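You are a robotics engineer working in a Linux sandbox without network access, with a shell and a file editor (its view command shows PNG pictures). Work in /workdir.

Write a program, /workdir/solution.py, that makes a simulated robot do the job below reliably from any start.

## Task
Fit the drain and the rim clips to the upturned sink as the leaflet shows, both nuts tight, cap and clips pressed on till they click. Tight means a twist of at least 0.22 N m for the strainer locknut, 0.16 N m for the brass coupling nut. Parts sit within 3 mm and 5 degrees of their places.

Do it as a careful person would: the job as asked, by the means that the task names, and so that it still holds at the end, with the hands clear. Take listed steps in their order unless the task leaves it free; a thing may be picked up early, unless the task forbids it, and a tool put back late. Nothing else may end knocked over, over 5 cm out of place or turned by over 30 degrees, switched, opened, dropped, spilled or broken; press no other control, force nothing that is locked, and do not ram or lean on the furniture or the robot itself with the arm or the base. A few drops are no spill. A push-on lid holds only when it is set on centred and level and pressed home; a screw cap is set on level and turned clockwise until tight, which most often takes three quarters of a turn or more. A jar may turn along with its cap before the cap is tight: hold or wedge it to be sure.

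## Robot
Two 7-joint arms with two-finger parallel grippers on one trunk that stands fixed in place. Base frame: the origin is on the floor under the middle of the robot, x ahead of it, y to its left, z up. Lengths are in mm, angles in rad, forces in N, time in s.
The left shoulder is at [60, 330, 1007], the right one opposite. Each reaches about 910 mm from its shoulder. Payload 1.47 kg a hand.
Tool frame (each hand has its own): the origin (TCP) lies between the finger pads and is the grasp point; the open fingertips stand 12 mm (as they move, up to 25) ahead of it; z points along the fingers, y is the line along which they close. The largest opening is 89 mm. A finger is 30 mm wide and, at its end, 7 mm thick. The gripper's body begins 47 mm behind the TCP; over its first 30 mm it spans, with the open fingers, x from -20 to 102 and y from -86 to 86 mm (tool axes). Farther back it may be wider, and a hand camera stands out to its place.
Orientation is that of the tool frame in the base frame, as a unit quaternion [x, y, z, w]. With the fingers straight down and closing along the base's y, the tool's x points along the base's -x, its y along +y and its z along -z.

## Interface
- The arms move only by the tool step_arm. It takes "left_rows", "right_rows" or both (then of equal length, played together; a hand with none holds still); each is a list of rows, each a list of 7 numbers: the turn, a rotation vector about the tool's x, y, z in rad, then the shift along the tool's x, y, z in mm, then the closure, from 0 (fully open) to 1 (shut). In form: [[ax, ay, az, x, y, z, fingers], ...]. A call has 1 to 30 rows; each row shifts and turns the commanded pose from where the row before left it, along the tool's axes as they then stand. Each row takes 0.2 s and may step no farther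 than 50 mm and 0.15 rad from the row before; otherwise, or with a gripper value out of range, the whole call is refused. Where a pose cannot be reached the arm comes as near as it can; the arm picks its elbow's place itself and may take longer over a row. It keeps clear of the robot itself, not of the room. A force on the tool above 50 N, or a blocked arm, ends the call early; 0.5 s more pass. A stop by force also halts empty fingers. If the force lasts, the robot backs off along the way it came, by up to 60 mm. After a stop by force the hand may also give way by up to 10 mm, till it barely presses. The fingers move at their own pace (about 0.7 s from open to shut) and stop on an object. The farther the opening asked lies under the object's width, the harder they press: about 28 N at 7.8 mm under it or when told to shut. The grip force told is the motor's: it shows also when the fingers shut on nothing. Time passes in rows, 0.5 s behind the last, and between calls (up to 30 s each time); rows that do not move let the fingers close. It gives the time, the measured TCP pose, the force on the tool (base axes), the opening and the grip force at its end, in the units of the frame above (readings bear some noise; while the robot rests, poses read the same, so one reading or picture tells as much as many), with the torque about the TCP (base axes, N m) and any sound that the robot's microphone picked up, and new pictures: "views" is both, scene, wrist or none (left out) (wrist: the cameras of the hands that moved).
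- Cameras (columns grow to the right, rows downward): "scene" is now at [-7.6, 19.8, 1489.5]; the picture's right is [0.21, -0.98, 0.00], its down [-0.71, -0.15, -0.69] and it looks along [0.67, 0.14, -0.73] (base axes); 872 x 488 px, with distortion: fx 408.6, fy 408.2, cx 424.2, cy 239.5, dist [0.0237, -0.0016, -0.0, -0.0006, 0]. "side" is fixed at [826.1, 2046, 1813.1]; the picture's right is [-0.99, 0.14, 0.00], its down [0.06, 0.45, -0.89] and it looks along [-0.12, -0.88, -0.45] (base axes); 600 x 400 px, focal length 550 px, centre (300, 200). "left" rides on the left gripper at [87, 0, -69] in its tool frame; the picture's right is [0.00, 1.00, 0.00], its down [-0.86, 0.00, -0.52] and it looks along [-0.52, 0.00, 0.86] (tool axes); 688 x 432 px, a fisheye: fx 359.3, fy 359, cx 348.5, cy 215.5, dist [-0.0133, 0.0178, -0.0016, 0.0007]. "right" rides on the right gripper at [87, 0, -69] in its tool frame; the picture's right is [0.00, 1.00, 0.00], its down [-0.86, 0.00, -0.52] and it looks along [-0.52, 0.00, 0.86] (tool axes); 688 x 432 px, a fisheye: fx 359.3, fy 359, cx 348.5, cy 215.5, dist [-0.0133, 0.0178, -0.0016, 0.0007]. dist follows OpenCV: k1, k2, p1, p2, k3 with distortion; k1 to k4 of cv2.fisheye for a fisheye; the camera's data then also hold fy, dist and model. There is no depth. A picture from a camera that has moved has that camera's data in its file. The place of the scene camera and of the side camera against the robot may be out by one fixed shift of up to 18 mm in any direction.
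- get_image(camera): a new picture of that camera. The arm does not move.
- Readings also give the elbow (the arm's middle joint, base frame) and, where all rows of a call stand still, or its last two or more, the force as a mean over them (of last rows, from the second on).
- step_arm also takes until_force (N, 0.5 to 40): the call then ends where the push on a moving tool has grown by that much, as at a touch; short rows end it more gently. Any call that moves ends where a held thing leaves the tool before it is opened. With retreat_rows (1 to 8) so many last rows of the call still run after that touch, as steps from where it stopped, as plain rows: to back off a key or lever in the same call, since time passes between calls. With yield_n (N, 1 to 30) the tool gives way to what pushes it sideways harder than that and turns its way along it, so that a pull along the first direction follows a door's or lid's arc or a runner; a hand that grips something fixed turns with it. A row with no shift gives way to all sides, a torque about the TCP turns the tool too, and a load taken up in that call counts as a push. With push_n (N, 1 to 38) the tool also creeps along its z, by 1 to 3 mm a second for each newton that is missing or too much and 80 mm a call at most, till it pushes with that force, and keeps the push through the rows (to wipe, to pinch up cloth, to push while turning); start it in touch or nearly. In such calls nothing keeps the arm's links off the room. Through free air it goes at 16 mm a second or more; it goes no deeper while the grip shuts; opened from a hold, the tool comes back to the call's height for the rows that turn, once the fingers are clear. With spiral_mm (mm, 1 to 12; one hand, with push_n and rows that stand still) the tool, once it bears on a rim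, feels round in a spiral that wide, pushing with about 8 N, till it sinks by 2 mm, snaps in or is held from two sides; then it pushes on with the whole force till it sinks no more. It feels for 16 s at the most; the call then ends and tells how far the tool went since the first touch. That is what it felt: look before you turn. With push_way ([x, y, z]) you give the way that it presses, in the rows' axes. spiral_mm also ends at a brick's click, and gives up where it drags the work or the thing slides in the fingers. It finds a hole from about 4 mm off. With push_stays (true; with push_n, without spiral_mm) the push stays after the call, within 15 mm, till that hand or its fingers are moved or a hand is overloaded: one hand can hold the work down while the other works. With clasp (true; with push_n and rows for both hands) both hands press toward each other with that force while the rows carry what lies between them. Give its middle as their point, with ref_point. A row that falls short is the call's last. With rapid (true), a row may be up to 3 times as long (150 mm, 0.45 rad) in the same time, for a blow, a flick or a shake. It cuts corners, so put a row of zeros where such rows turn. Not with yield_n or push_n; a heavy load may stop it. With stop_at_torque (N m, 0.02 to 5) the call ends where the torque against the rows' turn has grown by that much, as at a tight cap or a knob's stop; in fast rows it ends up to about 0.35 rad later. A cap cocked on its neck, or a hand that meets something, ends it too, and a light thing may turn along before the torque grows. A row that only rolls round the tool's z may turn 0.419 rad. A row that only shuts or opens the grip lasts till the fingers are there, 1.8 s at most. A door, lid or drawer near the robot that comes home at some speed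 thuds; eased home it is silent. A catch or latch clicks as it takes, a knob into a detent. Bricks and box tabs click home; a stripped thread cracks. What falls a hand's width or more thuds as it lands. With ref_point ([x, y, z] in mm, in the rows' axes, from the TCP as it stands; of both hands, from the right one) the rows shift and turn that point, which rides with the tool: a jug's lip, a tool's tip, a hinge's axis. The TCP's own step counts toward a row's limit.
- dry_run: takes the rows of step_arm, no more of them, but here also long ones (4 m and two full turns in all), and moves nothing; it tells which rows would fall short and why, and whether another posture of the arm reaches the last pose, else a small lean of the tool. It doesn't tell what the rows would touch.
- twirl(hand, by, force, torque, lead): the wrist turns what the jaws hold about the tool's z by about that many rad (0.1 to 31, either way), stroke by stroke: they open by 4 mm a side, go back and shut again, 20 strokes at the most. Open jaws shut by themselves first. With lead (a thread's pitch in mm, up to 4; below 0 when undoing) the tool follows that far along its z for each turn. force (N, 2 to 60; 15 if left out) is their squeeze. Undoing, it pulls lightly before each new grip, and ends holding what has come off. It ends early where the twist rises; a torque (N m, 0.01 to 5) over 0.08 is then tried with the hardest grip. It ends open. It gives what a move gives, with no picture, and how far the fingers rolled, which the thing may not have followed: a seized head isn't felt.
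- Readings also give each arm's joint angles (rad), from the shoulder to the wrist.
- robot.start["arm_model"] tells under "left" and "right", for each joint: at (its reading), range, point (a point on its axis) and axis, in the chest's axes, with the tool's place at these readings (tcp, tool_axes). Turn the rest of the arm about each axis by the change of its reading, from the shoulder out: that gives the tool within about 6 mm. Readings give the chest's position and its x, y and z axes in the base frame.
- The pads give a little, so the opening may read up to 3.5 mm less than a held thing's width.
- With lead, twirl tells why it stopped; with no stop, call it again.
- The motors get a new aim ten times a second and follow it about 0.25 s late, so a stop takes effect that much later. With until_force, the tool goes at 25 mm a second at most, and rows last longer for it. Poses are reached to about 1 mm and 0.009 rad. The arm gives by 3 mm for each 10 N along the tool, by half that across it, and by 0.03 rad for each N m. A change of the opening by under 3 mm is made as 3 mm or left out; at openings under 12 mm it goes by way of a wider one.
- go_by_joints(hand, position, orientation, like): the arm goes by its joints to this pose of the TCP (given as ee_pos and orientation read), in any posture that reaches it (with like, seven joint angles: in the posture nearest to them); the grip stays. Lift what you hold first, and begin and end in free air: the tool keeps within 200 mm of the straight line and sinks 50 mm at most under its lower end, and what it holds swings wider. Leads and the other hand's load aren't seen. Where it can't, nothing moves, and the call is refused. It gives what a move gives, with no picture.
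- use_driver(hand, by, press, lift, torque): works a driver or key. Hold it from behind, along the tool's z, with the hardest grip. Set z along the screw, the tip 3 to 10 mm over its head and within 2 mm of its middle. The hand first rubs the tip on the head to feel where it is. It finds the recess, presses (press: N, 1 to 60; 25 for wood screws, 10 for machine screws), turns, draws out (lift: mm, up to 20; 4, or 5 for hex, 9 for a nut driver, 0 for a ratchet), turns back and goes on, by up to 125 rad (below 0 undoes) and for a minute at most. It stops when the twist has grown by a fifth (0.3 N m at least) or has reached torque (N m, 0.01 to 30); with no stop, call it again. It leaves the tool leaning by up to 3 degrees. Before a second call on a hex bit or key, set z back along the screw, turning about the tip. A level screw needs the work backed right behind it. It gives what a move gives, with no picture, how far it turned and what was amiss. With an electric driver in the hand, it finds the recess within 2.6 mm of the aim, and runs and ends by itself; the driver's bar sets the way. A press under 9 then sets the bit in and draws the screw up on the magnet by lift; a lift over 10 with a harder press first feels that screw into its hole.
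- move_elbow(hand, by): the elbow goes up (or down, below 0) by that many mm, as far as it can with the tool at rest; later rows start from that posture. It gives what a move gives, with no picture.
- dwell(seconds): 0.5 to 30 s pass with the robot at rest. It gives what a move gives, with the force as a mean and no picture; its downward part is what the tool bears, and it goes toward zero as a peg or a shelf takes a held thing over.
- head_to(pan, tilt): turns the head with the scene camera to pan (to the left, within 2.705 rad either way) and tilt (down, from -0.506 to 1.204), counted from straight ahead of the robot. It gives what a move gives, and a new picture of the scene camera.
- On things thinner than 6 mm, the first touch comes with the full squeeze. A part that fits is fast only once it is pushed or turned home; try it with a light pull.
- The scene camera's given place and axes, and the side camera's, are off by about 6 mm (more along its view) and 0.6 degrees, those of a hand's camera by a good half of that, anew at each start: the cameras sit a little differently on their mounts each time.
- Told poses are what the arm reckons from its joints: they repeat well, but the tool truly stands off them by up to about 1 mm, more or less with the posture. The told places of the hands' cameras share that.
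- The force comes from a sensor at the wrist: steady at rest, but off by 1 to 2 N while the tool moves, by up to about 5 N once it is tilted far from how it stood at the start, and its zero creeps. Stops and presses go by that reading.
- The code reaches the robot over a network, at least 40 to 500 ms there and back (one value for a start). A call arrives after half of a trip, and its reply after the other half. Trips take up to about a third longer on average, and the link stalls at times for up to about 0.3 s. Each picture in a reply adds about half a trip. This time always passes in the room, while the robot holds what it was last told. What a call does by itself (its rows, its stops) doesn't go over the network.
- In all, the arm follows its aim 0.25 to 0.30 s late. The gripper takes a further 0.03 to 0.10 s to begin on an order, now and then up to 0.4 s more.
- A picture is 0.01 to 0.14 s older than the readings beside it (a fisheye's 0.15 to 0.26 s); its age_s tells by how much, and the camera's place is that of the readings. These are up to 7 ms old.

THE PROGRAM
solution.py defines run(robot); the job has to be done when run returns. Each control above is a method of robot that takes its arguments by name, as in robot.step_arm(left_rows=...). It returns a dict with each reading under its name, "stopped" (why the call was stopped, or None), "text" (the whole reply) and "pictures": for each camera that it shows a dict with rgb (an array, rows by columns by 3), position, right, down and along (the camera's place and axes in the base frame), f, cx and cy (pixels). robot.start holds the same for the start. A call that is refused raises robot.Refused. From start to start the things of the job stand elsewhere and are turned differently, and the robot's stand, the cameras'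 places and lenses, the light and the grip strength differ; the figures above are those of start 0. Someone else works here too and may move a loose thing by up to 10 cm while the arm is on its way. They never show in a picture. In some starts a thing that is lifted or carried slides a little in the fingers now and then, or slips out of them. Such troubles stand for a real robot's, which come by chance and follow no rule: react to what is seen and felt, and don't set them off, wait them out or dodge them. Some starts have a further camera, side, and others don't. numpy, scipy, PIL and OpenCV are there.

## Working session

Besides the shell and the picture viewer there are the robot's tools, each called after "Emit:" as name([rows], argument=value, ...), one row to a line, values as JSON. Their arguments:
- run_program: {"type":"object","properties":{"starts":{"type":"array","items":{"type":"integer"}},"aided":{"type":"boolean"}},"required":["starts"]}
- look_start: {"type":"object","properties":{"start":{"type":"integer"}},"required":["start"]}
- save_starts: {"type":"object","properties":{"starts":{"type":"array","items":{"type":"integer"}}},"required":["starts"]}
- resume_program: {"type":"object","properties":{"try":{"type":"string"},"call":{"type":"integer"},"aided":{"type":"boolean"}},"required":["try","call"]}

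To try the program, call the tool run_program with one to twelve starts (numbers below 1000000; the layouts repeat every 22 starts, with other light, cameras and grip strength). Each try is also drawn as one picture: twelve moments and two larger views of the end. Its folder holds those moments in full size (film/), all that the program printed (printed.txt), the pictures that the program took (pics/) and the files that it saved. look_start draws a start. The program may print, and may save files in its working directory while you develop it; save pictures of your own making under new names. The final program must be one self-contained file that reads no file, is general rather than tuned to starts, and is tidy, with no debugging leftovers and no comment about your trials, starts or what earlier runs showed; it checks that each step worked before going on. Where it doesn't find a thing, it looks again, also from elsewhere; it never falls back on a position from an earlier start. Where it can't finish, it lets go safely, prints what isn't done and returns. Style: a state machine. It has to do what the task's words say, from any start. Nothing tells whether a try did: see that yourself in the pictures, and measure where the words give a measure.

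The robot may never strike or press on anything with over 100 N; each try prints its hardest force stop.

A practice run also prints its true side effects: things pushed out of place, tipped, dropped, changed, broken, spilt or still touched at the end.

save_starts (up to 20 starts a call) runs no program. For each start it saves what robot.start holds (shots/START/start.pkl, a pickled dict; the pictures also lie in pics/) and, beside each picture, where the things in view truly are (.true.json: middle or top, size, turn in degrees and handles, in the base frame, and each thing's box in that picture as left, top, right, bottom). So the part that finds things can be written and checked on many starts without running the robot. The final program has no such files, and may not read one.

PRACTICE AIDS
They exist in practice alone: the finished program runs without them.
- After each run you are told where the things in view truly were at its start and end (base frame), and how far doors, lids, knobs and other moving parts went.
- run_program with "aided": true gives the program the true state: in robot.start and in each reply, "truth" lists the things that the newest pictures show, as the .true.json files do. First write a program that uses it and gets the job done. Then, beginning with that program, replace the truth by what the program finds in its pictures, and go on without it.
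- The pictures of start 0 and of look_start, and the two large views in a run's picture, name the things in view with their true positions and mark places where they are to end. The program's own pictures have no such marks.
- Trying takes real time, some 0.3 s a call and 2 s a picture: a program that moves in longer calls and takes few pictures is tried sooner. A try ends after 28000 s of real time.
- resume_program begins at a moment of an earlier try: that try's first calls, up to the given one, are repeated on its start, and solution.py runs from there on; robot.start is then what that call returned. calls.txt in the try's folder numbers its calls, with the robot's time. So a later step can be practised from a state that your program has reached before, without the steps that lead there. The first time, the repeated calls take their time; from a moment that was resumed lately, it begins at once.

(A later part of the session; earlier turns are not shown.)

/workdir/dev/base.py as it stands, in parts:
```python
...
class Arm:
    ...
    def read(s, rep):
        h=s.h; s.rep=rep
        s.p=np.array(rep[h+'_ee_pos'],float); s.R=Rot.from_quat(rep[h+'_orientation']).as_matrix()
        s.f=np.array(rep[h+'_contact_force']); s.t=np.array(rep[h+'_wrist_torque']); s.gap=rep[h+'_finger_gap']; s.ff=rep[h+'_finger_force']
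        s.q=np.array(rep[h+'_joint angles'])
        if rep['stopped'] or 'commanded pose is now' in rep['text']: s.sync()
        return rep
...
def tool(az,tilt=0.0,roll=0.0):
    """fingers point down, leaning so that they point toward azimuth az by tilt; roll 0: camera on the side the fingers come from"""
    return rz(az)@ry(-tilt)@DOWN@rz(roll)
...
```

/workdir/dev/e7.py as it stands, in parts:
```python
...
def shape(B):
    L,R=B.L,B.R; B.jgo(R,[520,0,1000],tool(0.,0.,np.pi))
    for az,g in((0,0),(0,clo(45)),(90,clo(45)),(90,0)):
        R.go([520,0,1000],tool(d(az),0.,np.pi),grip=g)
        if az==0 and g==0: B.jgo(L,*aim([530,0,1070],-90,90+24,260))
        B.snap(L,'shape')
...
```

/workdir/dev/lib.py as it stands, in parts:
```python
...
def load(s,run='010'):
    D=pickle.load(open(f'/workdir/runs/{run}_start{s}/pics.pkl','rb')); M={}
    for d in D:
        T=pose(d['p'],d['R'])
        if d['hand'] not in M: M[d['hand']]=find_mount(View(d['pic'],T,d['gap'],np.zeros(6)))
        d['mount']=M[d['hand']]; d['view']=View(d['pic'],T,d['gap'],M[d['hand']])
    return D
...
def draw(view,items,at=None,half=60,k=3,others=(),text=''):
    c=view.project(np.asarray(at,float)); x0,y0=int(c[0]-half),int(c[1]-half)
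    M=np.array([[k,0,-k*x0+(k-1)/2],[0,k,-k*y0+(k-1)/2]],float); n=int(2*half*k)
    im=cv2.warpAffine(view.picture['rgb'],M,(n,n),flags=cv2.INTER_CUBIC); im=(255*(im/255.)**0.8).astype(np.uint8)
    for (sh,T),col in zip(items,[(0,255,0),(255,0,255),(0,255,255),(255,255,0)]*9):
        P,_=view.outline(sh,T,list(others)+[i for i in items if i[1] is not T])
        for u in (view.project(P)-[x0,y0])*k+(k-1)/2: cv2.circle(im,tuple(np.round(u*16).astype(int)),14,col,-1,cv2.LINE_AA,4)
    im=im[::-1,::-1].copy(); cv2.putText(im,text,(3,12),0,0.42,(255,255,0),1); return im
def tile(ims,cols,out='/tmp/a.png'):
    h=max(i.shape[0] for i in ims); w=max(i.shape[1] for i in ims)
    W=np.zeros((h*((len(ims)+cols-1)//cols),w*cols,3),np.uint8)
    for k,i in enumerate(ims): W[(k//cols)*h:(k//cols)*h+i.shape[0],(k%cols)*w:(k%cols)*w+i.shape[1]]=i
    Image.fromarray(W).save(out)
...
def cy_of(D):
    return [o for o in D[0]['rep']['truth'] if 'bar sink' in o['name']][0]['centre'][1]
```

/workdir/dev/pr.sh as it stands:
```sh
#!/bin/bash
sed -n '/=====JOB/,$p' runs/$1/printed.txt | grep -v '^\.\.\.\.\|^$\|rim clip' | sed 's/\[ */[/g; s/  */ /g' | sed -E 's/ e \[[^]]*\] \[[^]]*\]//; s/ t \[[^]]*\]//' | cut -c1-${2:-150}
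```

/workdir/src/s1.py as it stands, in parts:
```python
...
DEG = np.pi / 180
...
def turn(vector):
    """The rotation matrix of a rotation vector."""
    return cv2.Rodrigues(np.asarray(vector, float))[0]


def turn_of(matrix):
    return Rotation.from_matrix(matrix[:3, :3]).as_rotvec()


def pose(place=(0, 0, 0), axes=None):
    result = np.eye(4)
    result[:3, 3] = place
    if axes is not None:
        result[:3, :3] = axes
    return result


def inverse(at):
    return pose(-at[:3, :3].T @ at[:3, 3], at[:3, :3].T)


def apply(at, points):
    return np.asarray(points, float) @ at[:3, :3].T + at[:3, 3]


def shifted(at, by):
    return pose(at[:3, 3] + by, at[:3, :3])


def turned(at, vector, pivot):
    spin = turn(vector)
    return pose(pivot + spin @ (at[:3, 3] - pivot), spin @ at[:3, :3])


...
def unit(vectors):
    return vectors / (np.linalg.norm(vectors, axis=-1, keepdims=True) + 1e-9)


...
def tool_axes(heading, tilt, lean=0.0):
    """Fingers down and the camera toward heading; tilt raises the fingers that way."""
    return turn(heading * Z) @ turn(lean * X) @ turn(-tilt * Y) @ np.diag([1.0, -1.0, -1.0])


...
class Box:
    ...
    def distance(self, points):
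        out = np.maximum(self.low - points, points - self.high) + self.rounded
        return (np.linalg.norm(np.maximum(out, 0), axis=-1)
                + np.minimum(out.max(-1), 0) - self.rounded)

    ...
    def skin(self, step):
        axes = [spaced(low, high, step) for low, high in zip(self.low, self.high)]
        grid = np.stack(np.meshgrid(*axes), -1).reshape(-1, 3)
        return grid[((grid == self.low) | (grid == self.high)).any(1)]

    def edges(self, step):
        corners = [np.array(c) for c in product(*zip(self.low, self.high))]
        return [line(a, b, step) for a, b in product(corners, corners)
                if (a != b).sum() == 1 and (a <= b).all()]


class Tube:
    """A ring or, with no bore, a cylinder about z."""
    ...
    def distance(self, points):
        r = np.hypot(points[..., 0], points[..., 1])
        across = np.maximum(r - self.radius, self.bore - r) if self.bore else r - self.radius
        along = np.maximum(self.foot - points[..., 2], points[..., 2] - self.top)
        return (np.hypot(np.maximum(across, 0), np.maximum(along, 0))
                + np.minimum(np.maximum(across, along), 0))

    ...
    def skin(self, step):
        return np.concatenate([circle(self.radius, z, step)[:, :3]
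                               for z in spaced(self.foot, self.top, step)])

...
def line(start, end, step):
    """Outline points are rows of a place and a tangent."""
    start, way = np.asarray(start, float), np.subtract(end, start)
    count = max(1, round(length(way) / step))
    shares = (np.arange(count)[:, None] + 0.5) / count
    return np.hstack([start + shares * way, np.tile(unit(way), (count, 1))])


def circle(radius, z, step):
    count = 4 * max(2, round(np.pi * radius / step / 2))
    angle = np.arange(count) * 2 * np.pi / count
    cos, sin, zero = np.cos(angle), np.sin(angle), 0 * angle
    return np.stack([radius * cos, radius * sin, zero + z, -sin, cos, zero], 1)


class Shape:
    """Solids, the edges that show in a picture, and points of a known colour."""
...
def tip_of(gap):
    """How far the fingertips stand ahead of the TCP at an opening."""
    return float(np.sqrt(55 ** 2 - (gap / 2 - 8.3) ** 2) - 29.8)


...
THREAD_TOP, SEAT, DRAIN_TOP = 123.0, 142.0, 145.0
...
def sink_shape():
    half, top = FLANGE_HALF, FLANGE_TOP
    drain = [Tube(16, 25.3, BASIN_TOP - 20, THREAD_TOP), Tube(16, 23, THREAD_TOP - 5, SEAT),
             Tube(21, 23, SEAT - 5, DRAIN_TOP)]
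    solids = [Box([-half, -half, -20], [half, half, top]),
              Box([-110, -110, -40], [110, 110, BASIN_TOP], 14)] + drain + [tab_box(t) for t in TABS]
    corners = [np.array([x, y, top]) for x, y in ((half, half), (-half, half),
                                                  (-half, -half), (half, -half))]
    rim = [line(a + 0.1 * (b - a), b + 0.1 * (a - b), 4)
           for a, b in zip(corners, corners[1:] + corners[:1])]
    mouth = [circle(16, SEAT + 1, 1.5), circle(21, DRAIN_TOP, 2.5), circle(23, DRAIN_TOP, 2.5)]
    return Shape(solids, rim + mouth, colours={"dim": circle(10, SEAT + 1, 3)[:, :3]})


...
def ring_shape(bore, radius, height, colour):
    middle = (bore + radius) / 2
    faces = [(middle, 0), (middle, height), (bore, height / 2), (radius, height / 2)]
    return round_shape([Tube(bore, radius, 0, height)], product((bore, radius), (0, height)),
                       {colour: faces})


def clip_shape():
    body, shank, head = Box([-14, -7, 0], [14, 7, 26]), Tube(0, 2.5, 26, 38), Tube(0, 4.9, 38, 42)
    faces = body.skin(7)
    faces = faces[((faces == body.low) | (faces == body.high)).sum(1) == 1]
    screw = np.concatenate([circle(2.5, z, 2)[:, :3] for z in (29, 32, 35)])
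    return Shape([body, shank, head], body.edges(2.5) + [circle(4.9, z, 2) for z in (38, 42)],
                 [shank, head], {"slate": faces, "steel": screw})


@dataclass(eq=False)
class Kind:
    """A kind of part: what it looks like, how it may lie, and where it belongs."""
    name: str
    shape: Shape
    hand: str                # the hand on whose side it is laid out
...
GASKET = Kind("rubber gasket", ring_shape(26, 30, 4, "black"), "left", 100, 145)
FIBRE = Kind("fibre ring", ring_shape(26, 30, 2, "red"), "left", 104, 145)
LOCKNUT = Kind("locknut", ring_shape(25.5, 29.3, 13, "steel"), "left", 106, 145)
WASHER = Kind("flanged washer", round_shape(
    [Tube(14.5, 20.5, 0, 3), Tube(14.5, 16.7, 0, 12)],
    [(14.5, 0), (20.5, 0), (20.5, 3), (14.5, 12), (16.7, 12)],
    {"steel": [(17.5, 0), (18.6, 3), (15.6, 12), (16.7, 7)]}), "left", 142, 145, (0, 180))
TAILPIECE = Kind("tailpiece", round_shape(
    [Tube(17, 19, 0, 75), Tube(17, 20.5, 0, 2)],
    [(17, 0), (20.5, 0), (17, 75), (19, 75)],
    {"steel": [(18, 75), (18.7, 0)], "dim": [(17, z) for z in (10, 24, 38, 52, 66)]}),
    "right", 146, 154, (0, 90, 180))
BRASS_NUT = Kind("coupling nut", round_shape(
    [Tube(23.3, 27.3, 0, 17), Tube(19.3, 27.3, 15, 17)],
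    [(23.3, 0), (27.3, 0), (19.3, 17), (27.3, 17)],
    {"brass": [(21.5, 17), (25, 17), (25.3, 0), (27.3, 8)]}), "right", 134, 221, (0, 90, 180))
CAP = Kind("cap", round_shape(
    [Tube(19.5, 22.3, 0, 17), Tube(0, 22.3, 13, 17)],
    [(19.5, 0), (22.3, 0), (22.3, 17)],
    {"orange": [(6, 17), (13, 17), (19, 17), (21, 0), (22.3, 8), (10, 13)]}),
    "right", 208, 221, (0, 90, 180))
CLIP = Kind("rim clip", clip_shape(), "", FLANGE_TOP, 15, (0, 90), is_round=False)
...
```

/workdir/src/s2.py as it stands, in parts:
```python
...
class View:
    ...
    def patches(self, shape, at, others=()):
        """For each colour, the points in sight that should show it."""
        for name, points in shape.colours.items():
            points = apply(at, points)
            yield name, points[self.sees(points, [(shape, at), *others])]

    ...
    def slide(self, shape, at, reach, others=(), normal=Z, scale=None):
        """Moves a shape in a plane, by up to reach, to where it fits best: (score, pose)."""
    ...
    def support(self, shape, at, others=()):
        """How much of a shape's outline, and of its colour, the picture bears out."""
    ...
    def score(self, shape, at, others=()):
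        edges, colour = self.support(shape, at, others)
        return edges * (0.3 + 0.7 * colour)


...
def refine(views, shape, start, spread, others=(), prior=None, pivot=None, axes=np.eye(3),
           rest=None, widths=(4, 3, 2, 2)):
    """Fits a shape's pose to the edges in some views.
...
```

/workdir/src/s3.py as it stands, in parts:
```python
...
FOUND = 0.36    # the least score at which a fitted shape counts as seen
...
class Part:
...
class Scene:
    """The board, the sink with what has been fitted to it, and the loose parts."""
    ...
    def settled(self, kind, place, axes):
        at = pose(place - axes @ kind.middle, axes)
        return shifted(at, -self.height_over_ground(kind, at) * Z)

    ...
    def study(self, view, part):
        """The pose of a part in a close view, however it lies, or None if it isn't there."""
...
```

View /tmp/a.png

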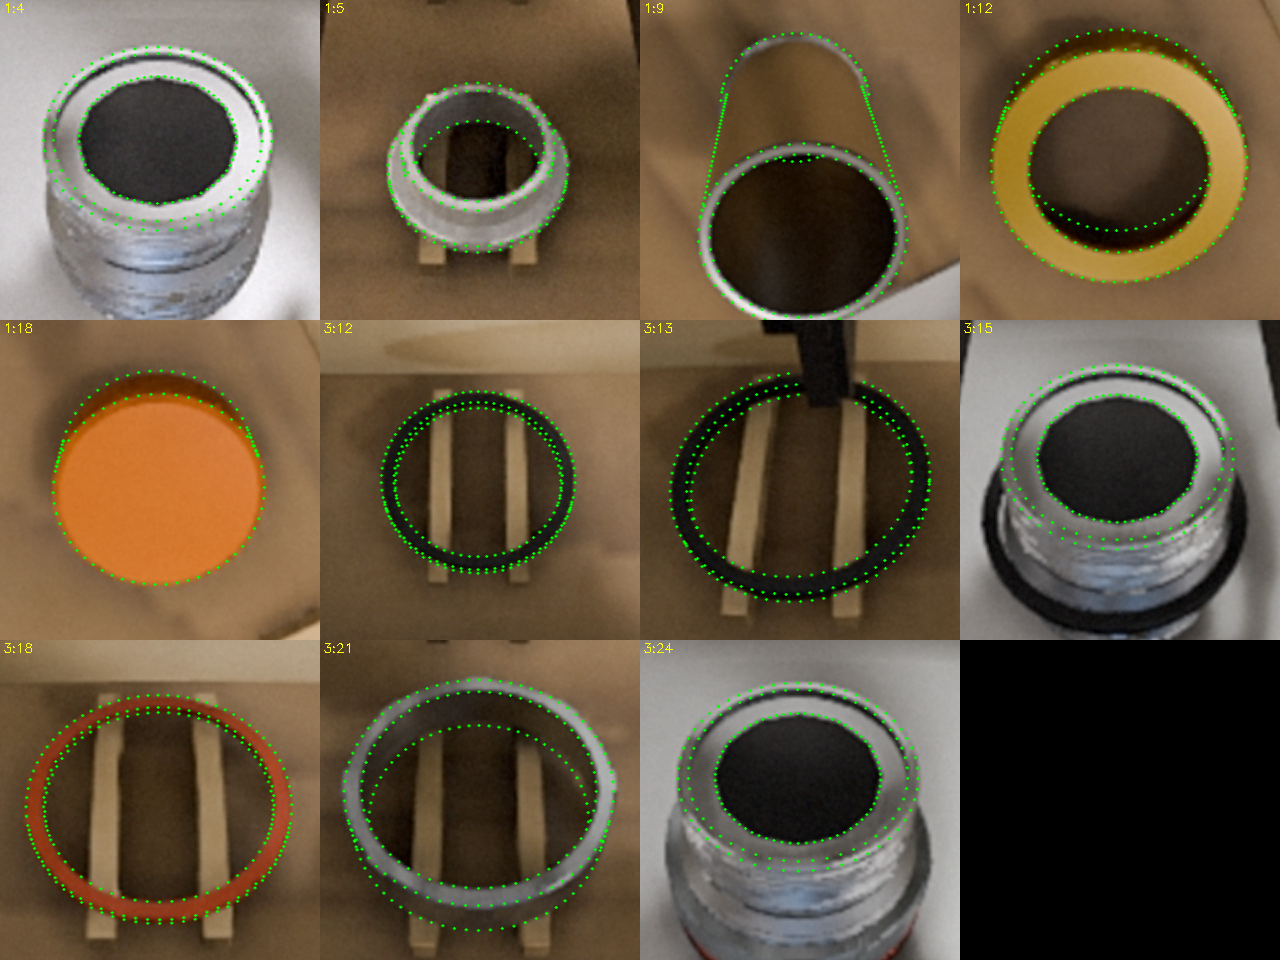

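```bash
cd /workdir/src; python3 - <<'E'
s=open('s1.py').read()
s=s.replace('ring_shape(25.5, 29.3, 13, "steel")','ring_shape(25.9, 29.5, 13.5, "steel")')
s=s.replace('''[Tube(14.5, 20.5, 0, 3), Tube(14.5, 16.7, 0, 12)],
    [(14.5, 0), (20.5, 0), (20.5, 3), (14.5, 12), (16.7, 12)],
    {"steel": [(17.5, 0), (18.6, 3), (15.6, 12), (16.7, 7)]})''','''[Tube(14.4, 20.6, 0, 3), Tube(14.4, 16.6, 0, 12)],
    [(14.4, 0), (20.6, 0), (20.6, 3), (14.4, 12), (16.6, 12)],
    {"steel": [(17.5, 0), (18.6, 3), (15.5, 12), (16.6, 7)]})''')
s=s.replace('''[Tube(17, 19, 0, 75), Tube(17, 20.5, 0, 2)],
    [(17, 0), (20.5, 0), (17, 75), (19, 75)],''','''[Tube(17, 18.9, 0, 75), Tube(17, 20.5, 0, 2)],
    [(17, 0), (20.5, 0), (17, 75), (18.9, 75)],''')
s=s.replace('[Tube(23.3, 27.3, 0, 17), Tube(19.3, 27.3, 15, 17)],\n    [(23.3, 0),','[Tube(23.8, 27.3, 0, 17), Tube(19.3, 27.3, 15, 17)],\n    [(23.8, 0),')
s=s.replace('circle(16, SEAT + 1, 1.5)','circle(15.9, SEAT + 0.6, 1.5)').replace('Tube(16, 23, THREAD_TOP - 5, SEAT)','Tube(15.9, 23, THREAD_TOP - 5, SEAT)')
open('s1.py','w').write(s)
E
cat >> s3.py <<'E'


def find_in_hand(view, kind, expected):
    """The pose of a held part, which may have slid or swung between the pads, or None."""
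    axes, pads = view.tool[:3, :3], view.tool[:3, 3] + 10 * view.tool[:3, 2]
    sight = unit(apply(expected, kind.middle) - view.eye)

    def fit(start, spread):
        at = refine([view], kind.shape, start, spread, prior=expected, pivot=pads, axes=axes)
        return Part(kind, at, view.score(kind.shape, at))
    firm = fit(view.slide(kind.shape, expected, 2.5, normal=Z, scale=1)[1], [1, 1, 1, 0.5, 0.5, 0.5])
    guesses = [view.slide(kind.shape, shifted(turned(expected, swing * DEG * axes[:, 1], pads), depth * sight),
                          12, normal=sight, scale=2)
               for swing, depth in product(range(-24, 25, 4), range(-9, 13, 3))]
    guesses.sort(key=lambda guess: -guess[0])
    slid = max((fit(at, [8, 1.5, 8, 1.5, 12, 1.5]) for _, at in guesses[:4]), key=lambda part: part.score)
    best = slid if slid.score > firm.score + 0.04 else firm
    return best if best.score > FOUND else None
E
cd /workdir; cat > /tmp/t5.py <<'E'
exec(open('/workdir/dev/lib.py').read())
rng=np.random.default_rng(0); ims=[]
def expected(d):
    w=d['tag'].split()[-1]; T=d['view'].tool; p=T[:3,3]; z=T[:3,2]
    if w=='gasket': return GASKET,pose(p-[0,26,0.7+25.2])
    if w=='fiber': return FIBRE,pose(p-[0,0,tip_of(60)-2.5])
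    if w=='locknut': return LOCKNUT,pose(p-[0,0,tip_of(59)+2])
    if w=='washer': return WASHER,pose(p-[0,0,tip_of(33)+4.5])
    if w=='tail': return TAILPIECE,pose(p+13*z-53*Z)
    if w=='brass': return BRASS_NUT,pose(p+13*z-19*Z)
    if w=='cap': return CAP,pose(p+13*z-19*Z)
    if w in('tab','held'): return CLIP,T@inverse(pose([0,-23.1,29],tool_axes(90*DEG,60*DEG)))
for s in(0,1,2,3,7,15):
    D=load(s)
    for i,d in enumerate(D):
        if d['tag'].split()[0] not in('over','held','near'): continue
        k,E=expected(d); v=d['view']; t0=time.time(); f=find_in_hand(v,k,E)
        if f is None: print(s,i,d['tag'],'NONE',v.support(k.shape,E)); ims.append(draw(v,[(k.shape,E)],apply(E,k.middle),110,1.2,text=f'{s}:{i}')); continue
        out=[]
        for j in range(3):
            A=v.tool[:3,:3]; E2=shifted(turned(f.at,A[:,1]*rng.normal()*5*DEG,v.tool[:3,3]),A@(rng.normal(size=3)*[3,0,3])); g=find_in_hand(v,k,E2)
            out.append('NONE' if g is None else '%s %.1f'%(np.round((g.at-f.at)[:3,3],1),turn_of(g.at@inverse(f.at))@A[:,1]/DEG))
        print(s,i,d['tag'],np.round((f.at-E)[:3,3],1),np.round(turn_of(f.at@inverse(E))/DEG,1),np.round(v.support(k.shape,f.at),2),'|',*out,'t %.1f'%((time.time()-t0)/4))
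        ims.append(draw(v,[(k.shape,f.at)],f.middle,110 if k is not CLIP else 66,1.2 if k is not CLIP else 2,text=f'{s}:{i}'))
tile(ims,5)
E
python3 /tmp/t5.py | sed 's/\[ */[/g; s/  */ /g; s/np.float64//g'
```

```text
0 6 over gasket [-0.3 0.1 0. ] [-0.1 0.3 -0. ] [0.77 0.87] | [-0.1 -0. 0.1] 0.5 [-0.3 -0.1 -0.4] -0.5 [-1.2 -0.1 -1.1] -3.0 t 0.4
0 11 over fiber [-0.7 0. 0.9] [0.3 0.2 0. ] [0.78 0.54] | [-0. 0. 0.] -0.3 [0.1 0. 0.2] -0.1 [-0.1 0. -0.1] -0.4 t 0.4
0 14 over locknut [-0.3 0. 0.1] [0. 2.2 0. ] [0.79 0.78] | [-0.1 -0. -0.1] -0.1 [0.1 0. 0.1] -0.0 [-0.1 0. 0. ] -0.2 t 0.4
1 6 over washer [-0.8 -0. -0.5] [0.1 -0.1 0. ] [0.82 0.8 ] | [-0.3 0.1 -0.3] -0.0 [-0.4 0.1 -0.4] -0.1 [-0.3 0.1 -0.4] -0.1 t 0.3
1 10 over tail [0.3 0.7 0.1] [0.6 -0.2 0. ] [0.87 0.92] | [0. 0.1 0. ] 0.1 [0. 0.1 0.1] 0.1 [-1. -1.7 0.4] -1.5 t 0.4
1 13 over brass [1.1 1.3 -1.8] [3.4 -2.9 0. ] [0.88 0.82] | [-0.1 -0. -0.2] -1.5 [0.5 0.6 -1. ] 1.5 [-0. 0. -0.] 0.0 t 0.3
1 19 over cap [2.2 2.5 -4.3] [-0.4 0.6 0. ] [0.86 0.84] | [-1. -1. 1.6] -6.5 [-0.3 -0.3 0.4] -1.7 [-0.7 -0.7 1.1] -4.0 t 0.3
2 14 over washer [-1. 0.2 0.1] [-0.1 -0. -0. ] [0.66 0.88] | [-0.2 0. -1.1] 2.0 [-0.4 -0.3 -2.1] 4.0 [-2.4 0.1 -2.5] -2.2 t 0.3
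2 18 over tail [-0.5 -0.1 -0.4] [0.7 -0.1 -0. ] [0.87 0.77] | [-2.5 -2. -0.1] -2.8 [-6.1 -5.6 0.8] -6.8 [0. 0.1 0. ] 0.1 t 0.4
3 14 over gasket [-0.3 -0. 0.1] [-0.3 0.3 -0. ] [0.74 0.85] | [-0.2 -0.1 -0.2] -0.5 [0.6 0.5 1. ] -0.3 [-0.1 -0. -0.1] -0.4 t 0.4
3 19 over fiber [-0.3 0.1 0.2] [-0.2 -0.1 0. ] [0.78 0.46] | [0.2 -0. 0.3] 0.3 [-0.4 -0. -0.5] -0.5 [0.2 -0. 0.3] 0.3 t 0.3
3 22 over locknut [0.1 0.1 -0.3] [0.1 0.3 -0. ] [0.75 0.68] | [-0.5 0. -0.3] -0.8 [-0.3 0. -0.2] -0.1 [-0.5 0. -0.3] -0.8 t 0.4
7 12 held [-0.5 7.6 -0.9] [7.3 -0. 0.1] [0.45 1. ] | [-0.8 2.5 -10.1] 0.9 [0.3 0.8 -3.2] 2.6 [0.3 0.4 -1.5] 0.1 t 0.4
7 13 near tab [0.6 8.9 -6.4] [7.4 0.1 0.5] [0.65 1. ] | [0.1 0.1 -0.4] -0.1 [0.1 0.2 -0.7] -0.1 [0.1 0.2 -0.8] -0.1 t 0.4
7 14 over tab [0.5 8.4 -5.5] [7.2 0.4 0.8] [0.49 1. ] | [-0. 0.1 -0.7] -0.1 [-0.5 -0.4 2.9] 4.1 [0. 0.1 -0.7] -0.1 t 0.3
15 12 held [-0.4 7.7 -1.8] [8.1 -0. -0. ] [0.45 1. ] | [0.1 0.4 -2. ] -0.5 [-0.6 2.7 -10.2] -0.5 [0.9 -0.6 2.2] 1.8 t 0.4
15 13 near tab [1.7 11.6 -16.8] [7.5 -0. 0.8] [0.56 1. ] | [0.8 2. -7.3] -1.4 [0.8 2. -7.5] -1.4 [0.8 2. -7.4] -1.4 t 0.4
15 14 over tab [0.7 7.5 -1.8] [7.3 -0.2 0.3] [0.44 1. ] | [-0. -0.8 3.1] 4.3 [-0. 3.2 -4.5] 5.4 [0.1 1. -3.8] 2.0 t 0.4
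```

View /tmp/a.png

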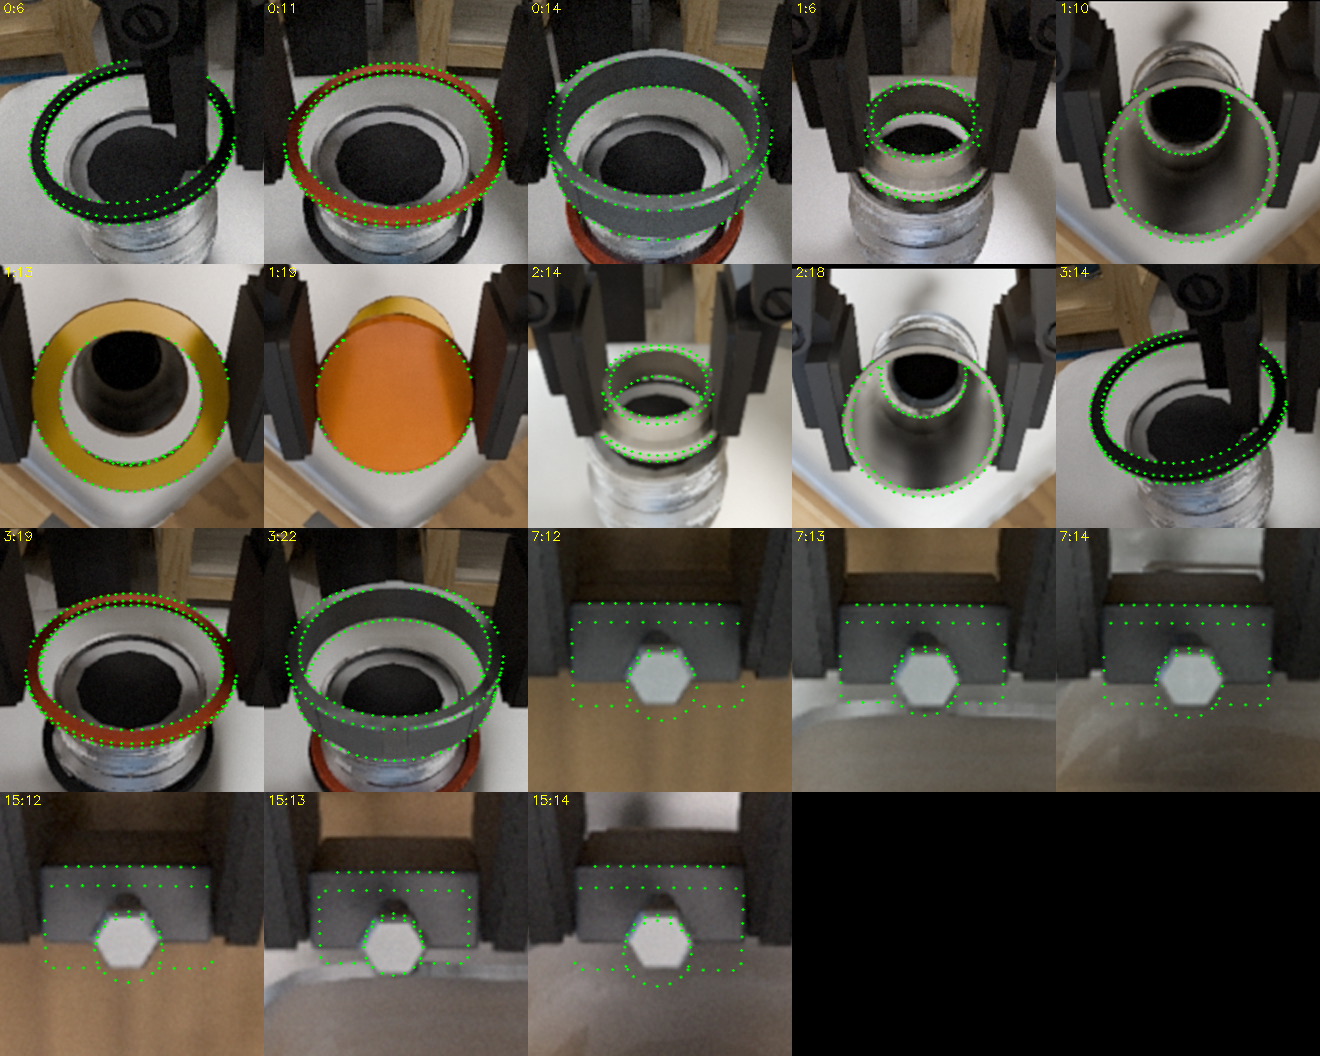

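```bash
cd /workdir; cat > /tmp/t6.py <<'E'
exec(open('/workdir/dev/lib.py').read())
ims=[]
for s in(7,15):
    D=load(s)
    for i in(12,13,14):
        d=D[i]; v=d['view']; E=v.tool@inverse(pose([0,-23.1,29],tool_axes(90*DEG,60*DEG)))
        T=refine([v],CLIP.shape,E,[1,1,1,.5,.5,.5]); print(s,i,d['gap'],v.support(CLIP.shape,E),v.support(CLIP.shape,T),(T-E)[:3,3])
        ims.append(draw(v,[(CLIP.shape,E)],apply(E,CLIP.middle),70,3,text=f'{s}:{i}'))
tile(ims,3)
E
python3 /tmp/t6.py
```

```text
7 12 28.0 (0.4865722638628407, 0.1862718015909195) (0.5926768595638117, 0.18089759349822998) [ 0.46  0.59 -0.37]
7 13 28.0 (0.5814635066556783, 0.20284493267536163) (0.7010893792536101, 0.24177104234695435) [-0.22  0.63 -0.24]
7 14 28.0 (0.5091006981603293, 0.5098469257354736) (0.6635544464226347, 0.4470949172973633) [-0.42  0.69 -0.36]
15 12 27.9 (0.5448907185610268, 0.15248152613639832) (0.6203045620526759, 0.1788838803768158) [ 0.33 -0.23 -0.04]
15 13 27.9 (0.656935621789317, 0.1470457762479782) (0.7173188650280682, 0.14909134805202484) [-0.17 -0.17 -0.36]
15 14 27.9 (0.48968109194543996, 0.2932600975036621) (0.5309179147253821, 0.28818556666374207) [ 0.08 -0.3  -0.07]
```

View /tmp/a.png

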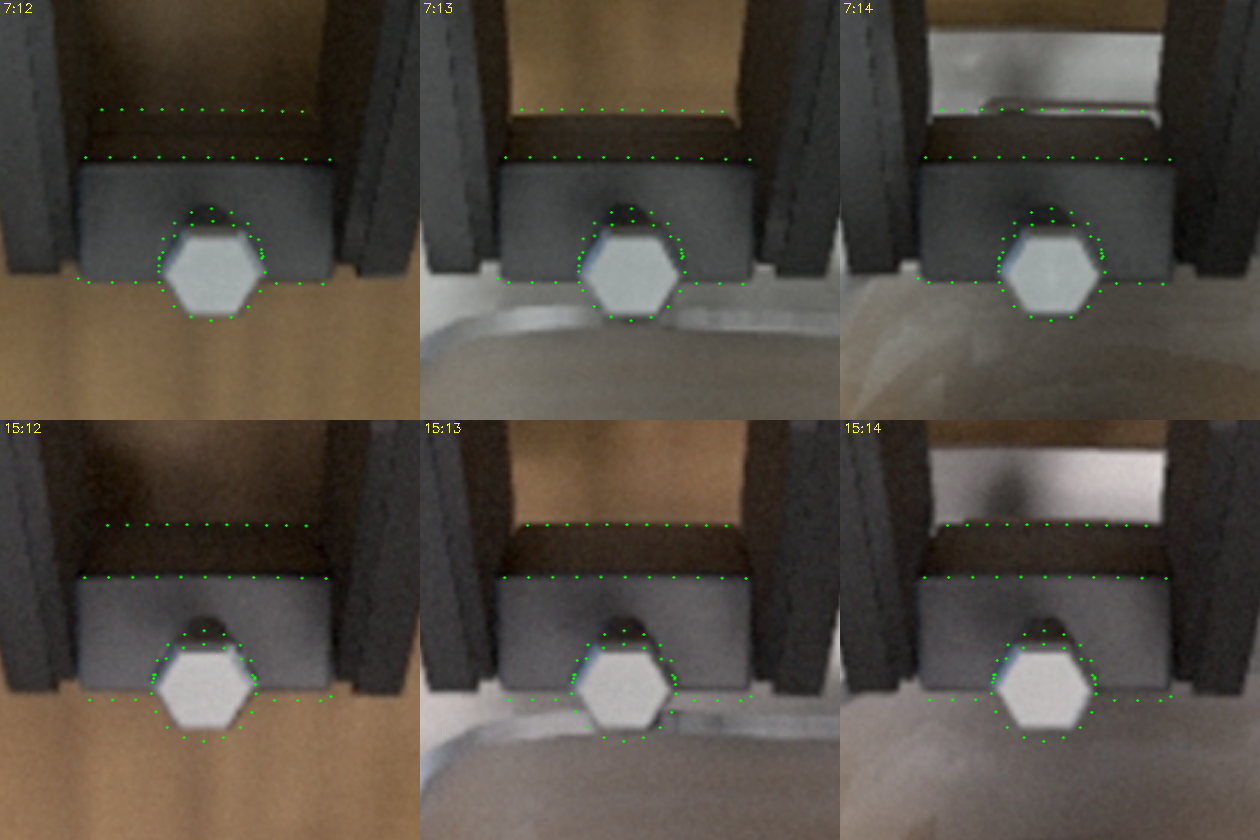

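```bash
cd /workdir/src; python3 - <<'E'
s=open('s1.py').read()
a=s.index('def clip_shape'); b=s.index('@dataclass(eq=False)\nclass Kind')
s=s[:a]+'''def clip_shape(z0=38,z1=42,r=5.2,h=26,w=14,t=7):
    body, shank, head = Box([-w, -t, 0], [w, t, h]), Tube(0, 2.5, h, z0), Tube(0, r*.866, z0, z1)
    faces = body.skin(5)
    faces = faces[((faces == body.low) | (faces == body.high)).sum(1) == 1]
    screw = np.concatenate([circle(radius, z, 2)[:, :3] for radius, z in ((2.5, 30), (2.5, 34), (2.5, z1))])
    corners = [turn(60 * k * DEG * Z) @ (r * X) for k in range(7)]
    hexagon = [line(a + z * Z, b + z * Z, 1.5) for a, b in zip(corners, corners[1:]) for z in (z0, z1)]
    return Shape([body, shank, head], body.edges(2.5) + hexagon, [shank], {"slate": faces, "steel": screw})


'''+s[b:]
open('s1.py','w').write(s)
s=open('s2.py').read()
s=s.replace('''        for name, points in shape.colours.items():
            points = apply(at, points)
''','''        eye = apply(inverse(at), self.eye)
        for name, points in shape.colours.items():
            points = apply(at, points[shape.distance(points + unit(eye - points)) > 0.35])
''').replace('"""For each colour, the points in sight that should show it."""','"""For each colour, the points that face the camera and should show it."""')
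open('s2.py','w').write(s)
s=open('s1.py').read()
s=s.replace('"dim": [(17, z) for z in (10, 24, 38, 52, 66)]','"dim": [(5, 72), (11, 72), (11, 3)]')
open('s1.py','w').write(s)
E
cd /workdir; cat > /tmp/t7.py <<'E'
exec(open('/workdir/dev/lib.py').read())
V=[]
for s in(2,13,7,15):
    D=load(s); S=Scene(pose([710,cy_of(D),752]))
    for i,d in enumerate(D):
        v=d['view']
        if d['tag']=='clip' and (s in(2,13) or i>=10):
            f=S.study(v,Part(CLIP,S.settled(CLIP,np.array(d['thing']['centre']),turn(X*np.pi/2)))); V.append((v,f.at,[2,2,.3,.3,.3,2]))
        if d['tag'] in('near tab','held','over tab'): V.append((v,v.tool@inverse(pose([0,-23.1,29],tool_axes(90*DEG,60*DEG))),[1,1,1,.5,.5,.5]))
def ev(**k):
    sh=clip_shape(**k); r=[v.support(sh,refine([v],sh,T,sp)) for v,T,sp in V]; return np.mean(r[:-10],0)[0].round(3),np.mean(r[-10:],0).round(3)
print(ev())
for k,vals in dict(z0=(36,37,39),z1=(40,41,43),r=(4.8,5,5.5),h=(25.5,26.5),w=(13.7,14.3),t=(6.7,7.3)).items():
    print(k,[(x,*ev(**{k:x})) for x in vals])
E
python3 /tmp/t7.py | sed 's/np.float64//g; s/array//g';  python3 /tmp/t5.py | sed 's/\[ */[/g; s/  */ /g; s/np.float64//g' | tail -6; dev/pr.sh 010_start7 | tail -22 | cut -c1-130
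```

```text
((0.765), ([0.67, 0.95]))
z0 [(36, (0.727), ([0.67, 0.96])), (37, (0.751), ([0.67, 0.96])), (39, (0.779), ([0.68, 0.95]))]
z1 [(40, (0.725), ([0.72, 0.95])), (41, (0.759), ([0.71, 0.95])), (43, (0.725), ([0.68, 0.96]))]
r [(4.8, (0.77), ([0.75, 0.95])), (5, (0.77), ([0.72, 0.95])), (5.5, (0.746), ([0.63, 0.95]))]
h [(25.5, (0.777), ([0.68, 0.95])), (26.5, (0.736), ([0.67, 0.95]))]
w [(13.7, (0.778), ([0.69, 0.95])), (14.3, (0.729), ([0.65, 0.95]))]
t [(6.7, (0.774), ([0.71, 0.95])), (7.3, (0.753), ([0.63, 0.96]))]
7 12 held [0.1 1.1 -4.3] [-1.7 -0.9 -0.3] [0.71 1. ] | [0.3 0.5 -0.2] 1.6 [0.3 0.9 -1.4] 1.5 [0.2 -0. -0.1] -0.1 t 0.3
7 13 near tab [0. 0.6 0. ] [-0.3 -0. 0. ] [0.71 1. ] | [0.4 0.6 -4. ] -1.1 [0.6 1.1 -5.7] -0.7 [0.5 1. -4.9] -0.1 t 0.3
7 14 over tab [0.6 1.4 -5.5] [-1. 0.5 0. ] [0.74 1. ] | [0. 0.2 -0.4] 0.6 [-0.1 0. 0.1] 0.2 [-0.1 0. 0. ] 0.1 t 0.3
15 12 held [0.4 1. -5.9] [-1. -0.6 -0.1] [0.71 1. ] | [-0.3 0.2 -1.8] -0.8 [0. 0. -0.8] -0.7 [0.2 -0.4 2.6] 1.5 t 0.4
15 13 near tab [1. 1. -5.8] [-0.8 -0.4 -0.2] [0.75 1. ] | [0.2 0.1 -0.5] -0.1 [0.2 0.1 -0.6] -0.1 [0.2 0.1 -0.4] -0.0 t 0.3
15 14 over tab [0.4 1. -9. ] [-2.3 -0.1 0.2] [0.7 0.99] | [0.2 -0.6 3.1] 0.1 [0.4 -0.1 1.7] 1.0 [0. 0.1 -0.3] -0.1 t 0.4
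 bottom [775.53 0.1 788.81]
 bottom [770.33 9.6 784.01]
 bottom [771.13 3.7 783.61]
 bottom [771.13 2.2 775.01]
 bottom [770.03 1.3 772.41]
left r p [768.3 -23. 852. ] f [0.1 -0.2 0.2] gap 45.2 ff 0.1 T 85.2
tips r p [766.8 -6.6 831.7] f [0.1 0.1 -0.3] gap 0.0 ff 20.4 T 92.8
top [770.43 -4.26 796.44]
 press [0.4 0. 0. ] [-1. -0.6 3. ] [0. 0. -3.] [-0.01 -2. 1.53] 
 press [0.2 0.2 -0.1] [-1.9 -1.3 5.8] [-0.62 -0.18 -6. ] [-1.35 0.25 -3.05] 
 press [0. -0.1 -0.2] [-0.7 -0.3 8. ] [-1.35 -0.73 -9. ] [1.91 -5.29 -0.71] 
 press [0. -0.1 -0.2] [-2.9 -1. 11.3] [-1.56 -0.74 -12. ] [2.79 -7.71 -0.31] 
 press [0. -0.1 -0.3] [-2.7 -1. 13.9] [-2.43 -0.96 -15. ] [2.79 -7.71 -0.31] 
 press [0.1 -0.2 -0.3] [-1.9 -0.9 16.1] [-3.24 -1.18 -18. ] [5.68 -4.67 1.22] 
 press [0. 0. -0.3] [-1.6 -0.9 18.7] [-3.89 -1.29 -21. ] [0.15 -5.93 -1.36] 
 press [0. 0. -0.4] [-4. -1.8 22.2] [-4.37 -1.56 -24. ] [2.79 -7.71 -0.31] 
 press [0.2 -0.1 -0.4] [-1.2 -0.4 23.6] [-5.57 -2.1 -27. ] [5.28 -0.09 3.47] 
 press [0.1 0. -0.4] [-3.5 -2.1 27. ] [-6.09 -2.14 -30. ] [2.63 -3.78 2.58] 
 press [0.1 0. -0.4] [-3.1 -1.3 29.3] [-7.22 -2.77 -33. ] [0.87 -4.42 1.93] 
 press [0.7 0.1 0.1] [-0.3 -0.3 1.9] [0.7 0.1 0.1] [2.37 -10.6 3.62] 
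end r p [766.6 -7.6 869.3] f [0.2 0. 0.1] gap 88.8 ff 0.1 T 111.6
 truth upturned bar sink [710.0, 130.0, 824.0] -90.0 0 [752.0, 897.0]
```

```bash
cd /workdir/src; python3 - <<'E'
s=open('s1.py').read()
a=s.index('def clip_shape'); b=s.index('@dataclass(eq=False)\nclass Kind')
s=s[:a]+'''def clip_shape():
    body = Box([-13.8, -6.8, 0], [13.8, 6.8, 25.8])
    shank, head = Tube(0, 2.5, 25.8, 38.5), Tube(0, 4.1, 38.5, 41.6)
    faces = body.skin(5)
    faces = faces[((faces == body.low) | (faces == body.high)).sum(1) == 1]
    screw = np.concatenate([circle(2.5, z, 2)[:, :3] for z in (30, 34, head.top)])
    corners = [turn(60 * k * DEG * Z) @ (4.8 * X) for k in range(7)]
    hexagon = [line(a + z * Z, b + z * Z, 1.5)
               for a, b in zip(corners, corners[1:]) for z in (head.foot, head.top)]
    return Shape([body, shank, head], body.edges(2.5) + hexagon, [shank],
                 {"slate": faces, "steel": screw})


'''+s[b:]
open('s1.py','w').write(s)
E
cd /workdir; python3 /tmp/t5.py | sed 's/\[ */[/g; s/  */ /g; s/np.float64//g' | tail -6; sed -n '/=====JOB/,$p' runs/010_start7/printed.txt | head -6 | sed 's/  */ /g'; python3 - <<'E'
import pickle
D=pickle.load(open('/workdir/runs/010_start7/pics.pkl','rb'))
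for i in (13,14): print(D[i]['rep']['text'][:900]); print()
D=pickle.load(open('/workdir/runs/010_start15/pics.pkl','rb'))
print(D[14]['rep']['right_joint angles']); print(list(D[14]['rep'].keys())); print({k:v for k,v in D[14]['pic'].items() if k!='rgb'})
E
grep -h "^    >" runs/0*/printed.txt | sed 's/[0-9.]\+/N/g' | sort | uniq -c | sort -rn | cut -c1-330 | head -24
```

```text
7 12 held [-0.3 0.5 -0.3] [-0.3 -0.1 0. ] [0.76 1. ] | [0.5 0.2 -1.9] -0.7 [0.4 0.2 -1.8] -0.7 [0.4 0.2 -1.8] -0.7 t 0.3
7 13 near tab [0.3 0.5 -0.5] [-0.3 0. 0. ] [0.82 1. ] | [0. 0.3 -1.6] -0.5 [0.1 0.3 -1.7] -0.5 [0. 0.3 -1.6] -0.5 t 0.3
7 14 over tab [0.3 0.5 -0.4] [-0.3 0. -0. ] [0.79 1. ] | [0.1 0.2 -1.8] -0.5 [0.1 0.2 -1.9] -0.5 [0.1 0.2 -1.9] -0.5 t 0.3
15 12 held [-0.3 -0.4 -0.1] [-0.5 -0.1 0. ] [0.76 0.98] | [0.2 0.3 -2.3] -0.9 [0.5 0.2 -2.9] -1.7 [0.8 0.5 -3. ] -0.9 t 0.3
15 13 near tab [0. -0.3 -0.5] [-0.3 0. -0. ] [0.79 1. ] | [0.6 0.5 -2.8] -0.9 [0.5 0.5 -2.7] -0.9 [0.6 0.5 -2.8] -0.9 t 0.3
15 14 over tab [-0.2 -0.4 -0.3] [-0.4 -0.1 -0. ] [0.77 0.98] | [0.7 0.1 -2.7] -1.5 [0.6 0.3 -3.9] -1.7 [0.6 0.1 -2.9] -1.6 t 0.3
=====JOB
jgo r p [ 600.4 -259.7 949.6] e [ 0.4 0.3 -0.4] [-4. -0. -2.] f [ 0.2 -0.1 -0.1] t [0.01 0.03 0. ] gap 88.8 ff 0.0 T 49.8
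held r p [ 685.3 -200.8 781.1] e [ 0.4 -0.1 0.3] [-1.54 0.71 -1.23] f [ 0. 0.1 -0.2] t [0.02 0. 0. ] gap 28.0 ff 28.2 T 61.1
near tab r p [767.5 -47. 829. ] e [0.03 0.1 0.11] [-1.96 -1.36 -2.24] f [-0.1 0. -0.2] t [ 0.01 -0.01 -0.02] gap 28.0 ff 27.7 T 66.9
over tab r p [771.1 -24.7 817.6] e [ 7.66 3.5 34.72] [-46.49 -23.12 -11.83] f [-3.8 0.6 35.8] t [-2.15 0.5 -0.26] gap 28.0 ff 28.5 T 70.7
 bottom [775.53 0.1 788.81]
time_s: 66.9
left_ee_pos: [560.2, 400.0, 999.6]
left_orientation: [0.873, 0.152, 0.456, -0.08]
left_contact_force: [0.4, -0.5, 0.1]
left_mean force: [0.39, -0.53, -0.09]
left_wrist_torque: [0.06, 0.06, 0.09]
left_finger_gap: 88.8
left_finger_force: 0.1
left_joint angles: [-0.044, -0.103, 0.243, 2.512, 1.251, -0.447, -0.867]
left_elbow: [81.1, 318.0, 1303.9]
right_ee_pos: [767.5, -47.0, 829.0]
right_orientation: [0.597, 0.627, 0.38, -0.325]
right_contact_force: [-0.1, 0.0, -0.2]
right_mean force: [-0.06, -0.15, -0.2]
right_wrist_torque: [0.01, -0.01, -0.02]
right_finger_gap: 28.0
right_finger_force: 27.7
right_joint angles: [0.052, 1.204, 0.201, 0.864, 0.979, 1.115, -1.99]
right_elbow: [350.8, -304.1, 1064.0]
right joints allow a turn about the tool's z of: [5.061, -1.047]
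chest position: [0.1, -0.1, 1007.0]
chest axes: [[1.0, 0.0, 0.0], [0.0, 1.0, 0.0], [0.0, 0.0, 1.0]]
head pan, tilt: [

time_s: 70.7
left_ee_pos: [558.9, 400.0, 1000.1]
left_orientation: [0.873, 0.152, 0.457, -0.08]
left_contact_force: [0.4, -0.4, 0.3]
left_mean force: [0.23, -0.59, 0.31]
left_wrist_torque: [0.05, 0.08, 0.08]
left_finger_gap: 88.8
left_finger_force: 0.1
left_joint angles: [-0.044, -0.103, 0.243, 2.512, 1.251, -0.447, -0.867]
left_elbow: [81.1, 318.0, 1303.9]
right_ee_pos: [771.1, -24.7, 817.6]
right_orientation: [0.603, 0.636, 0.374, -0.303]
right_contact_force: [-3.8, 0.6, 35.8]
right_mean force: [-3.75, 0.53, 35.85]
right_wrist_torque: [-2.15, 0.5, -0.26]
right_finger_gap: 28.0
right_finger_force: 28.5
right_joint angles: [0.106, 1.239, 0.19, 0.817, 0.955, 1.054, -1.963]
right_elbow: [350.9, -288.9, 1054.1]
right joints allow a turn about the tool's z of: [5.061, -1.047]
chest position: [-0.8, -0.1, 1006.9]
chest axes: [[1.0, 0.0, 0.001], [0.0, 1.0, -0.0001], [-0.001, 0.0001, 1.0]]
head

[0.098, 1.3, 0.194, 0.73, 0.944, 1.122, -1.909]
['stopped', 'text', 'time_s', 'left_ee_pos', 'left_orientation', 'left_contact_force', 'left_mean force', 'left_wrist_torque', 'left_finger_gap', 'left_finger_force', 'left_joint angles', 'left_elbow', 'right_ee_pos', 'right_orientation', 'right_contact_force', 'right_mean force', 'right_wrist_torque', 'right_finger_gap', 'right_finger_force', 'right_joint angles', 'right_elbow', "right joints allow a turn about the tool's z of", 'chest position', 'chest axes', 'head pan, tilt', 'truth']
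{'position': array([762.4, -41.4, 921.5]), 'right': array([9.982e-01, 8.000e-04, 6.010e-02]), 'down': array([ 0.0286, -0.8864, -0.462 ]), 'along': array([ 0.0529,  0.4629, -0.8848]), 'f': 359.3, 'cx': 348.5, 'cy': 215.5, 'fy': 359.0, 'dist': array([-0.0133,  0.0178, -0.0016,  0.0007]), 'model': 'fisheye', 'age_s': 0.164}
     12     > strokes: N
     12     > fingers rolled: N
      8     > stopped in row N (left hand): the force on the tool changed by as much as was asked; the commanded pose now lies on the row's line, as far along as the tool got
      8     > left joints allow a turn about the tool's z of: [N, -N]
      4     > right joints allow a turn about the tool's z of: [N, -N]
      3     > stopped: the twist at the wrist rose to the torque asked for
      3     > stopped in row N (right hand): the force on the tool changed by as much as was asked; the commanded pose now lies on the row's line, as far along as the tool got
      2     > the right tool went since the first touch: [-N, -N, -N]
      2     > stopped in row N (right hand): it sank and bears again, or is held from two sides; the commanded pose is now the measured one
      2     > stopped in row N (left hand): it sank and bears again, or is held from two sides; the commanded pose is now the measured one
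      2     > heard: snap
      1     > the right tool went since the first touch: [N, -N, -N]
      1     > the left tool went since the first touch: [N, N, -N]
      1     > the left tool went since the first touch: [-N, N, -N]
      1     > stopped in row N (right hand): the held thing left the tool; the commanded pose is now the measured one
      1     > stopped in row N (left hand): the torque grew by the amount asked; the commanded pose is now the measured one
      1     > heard: thud
```

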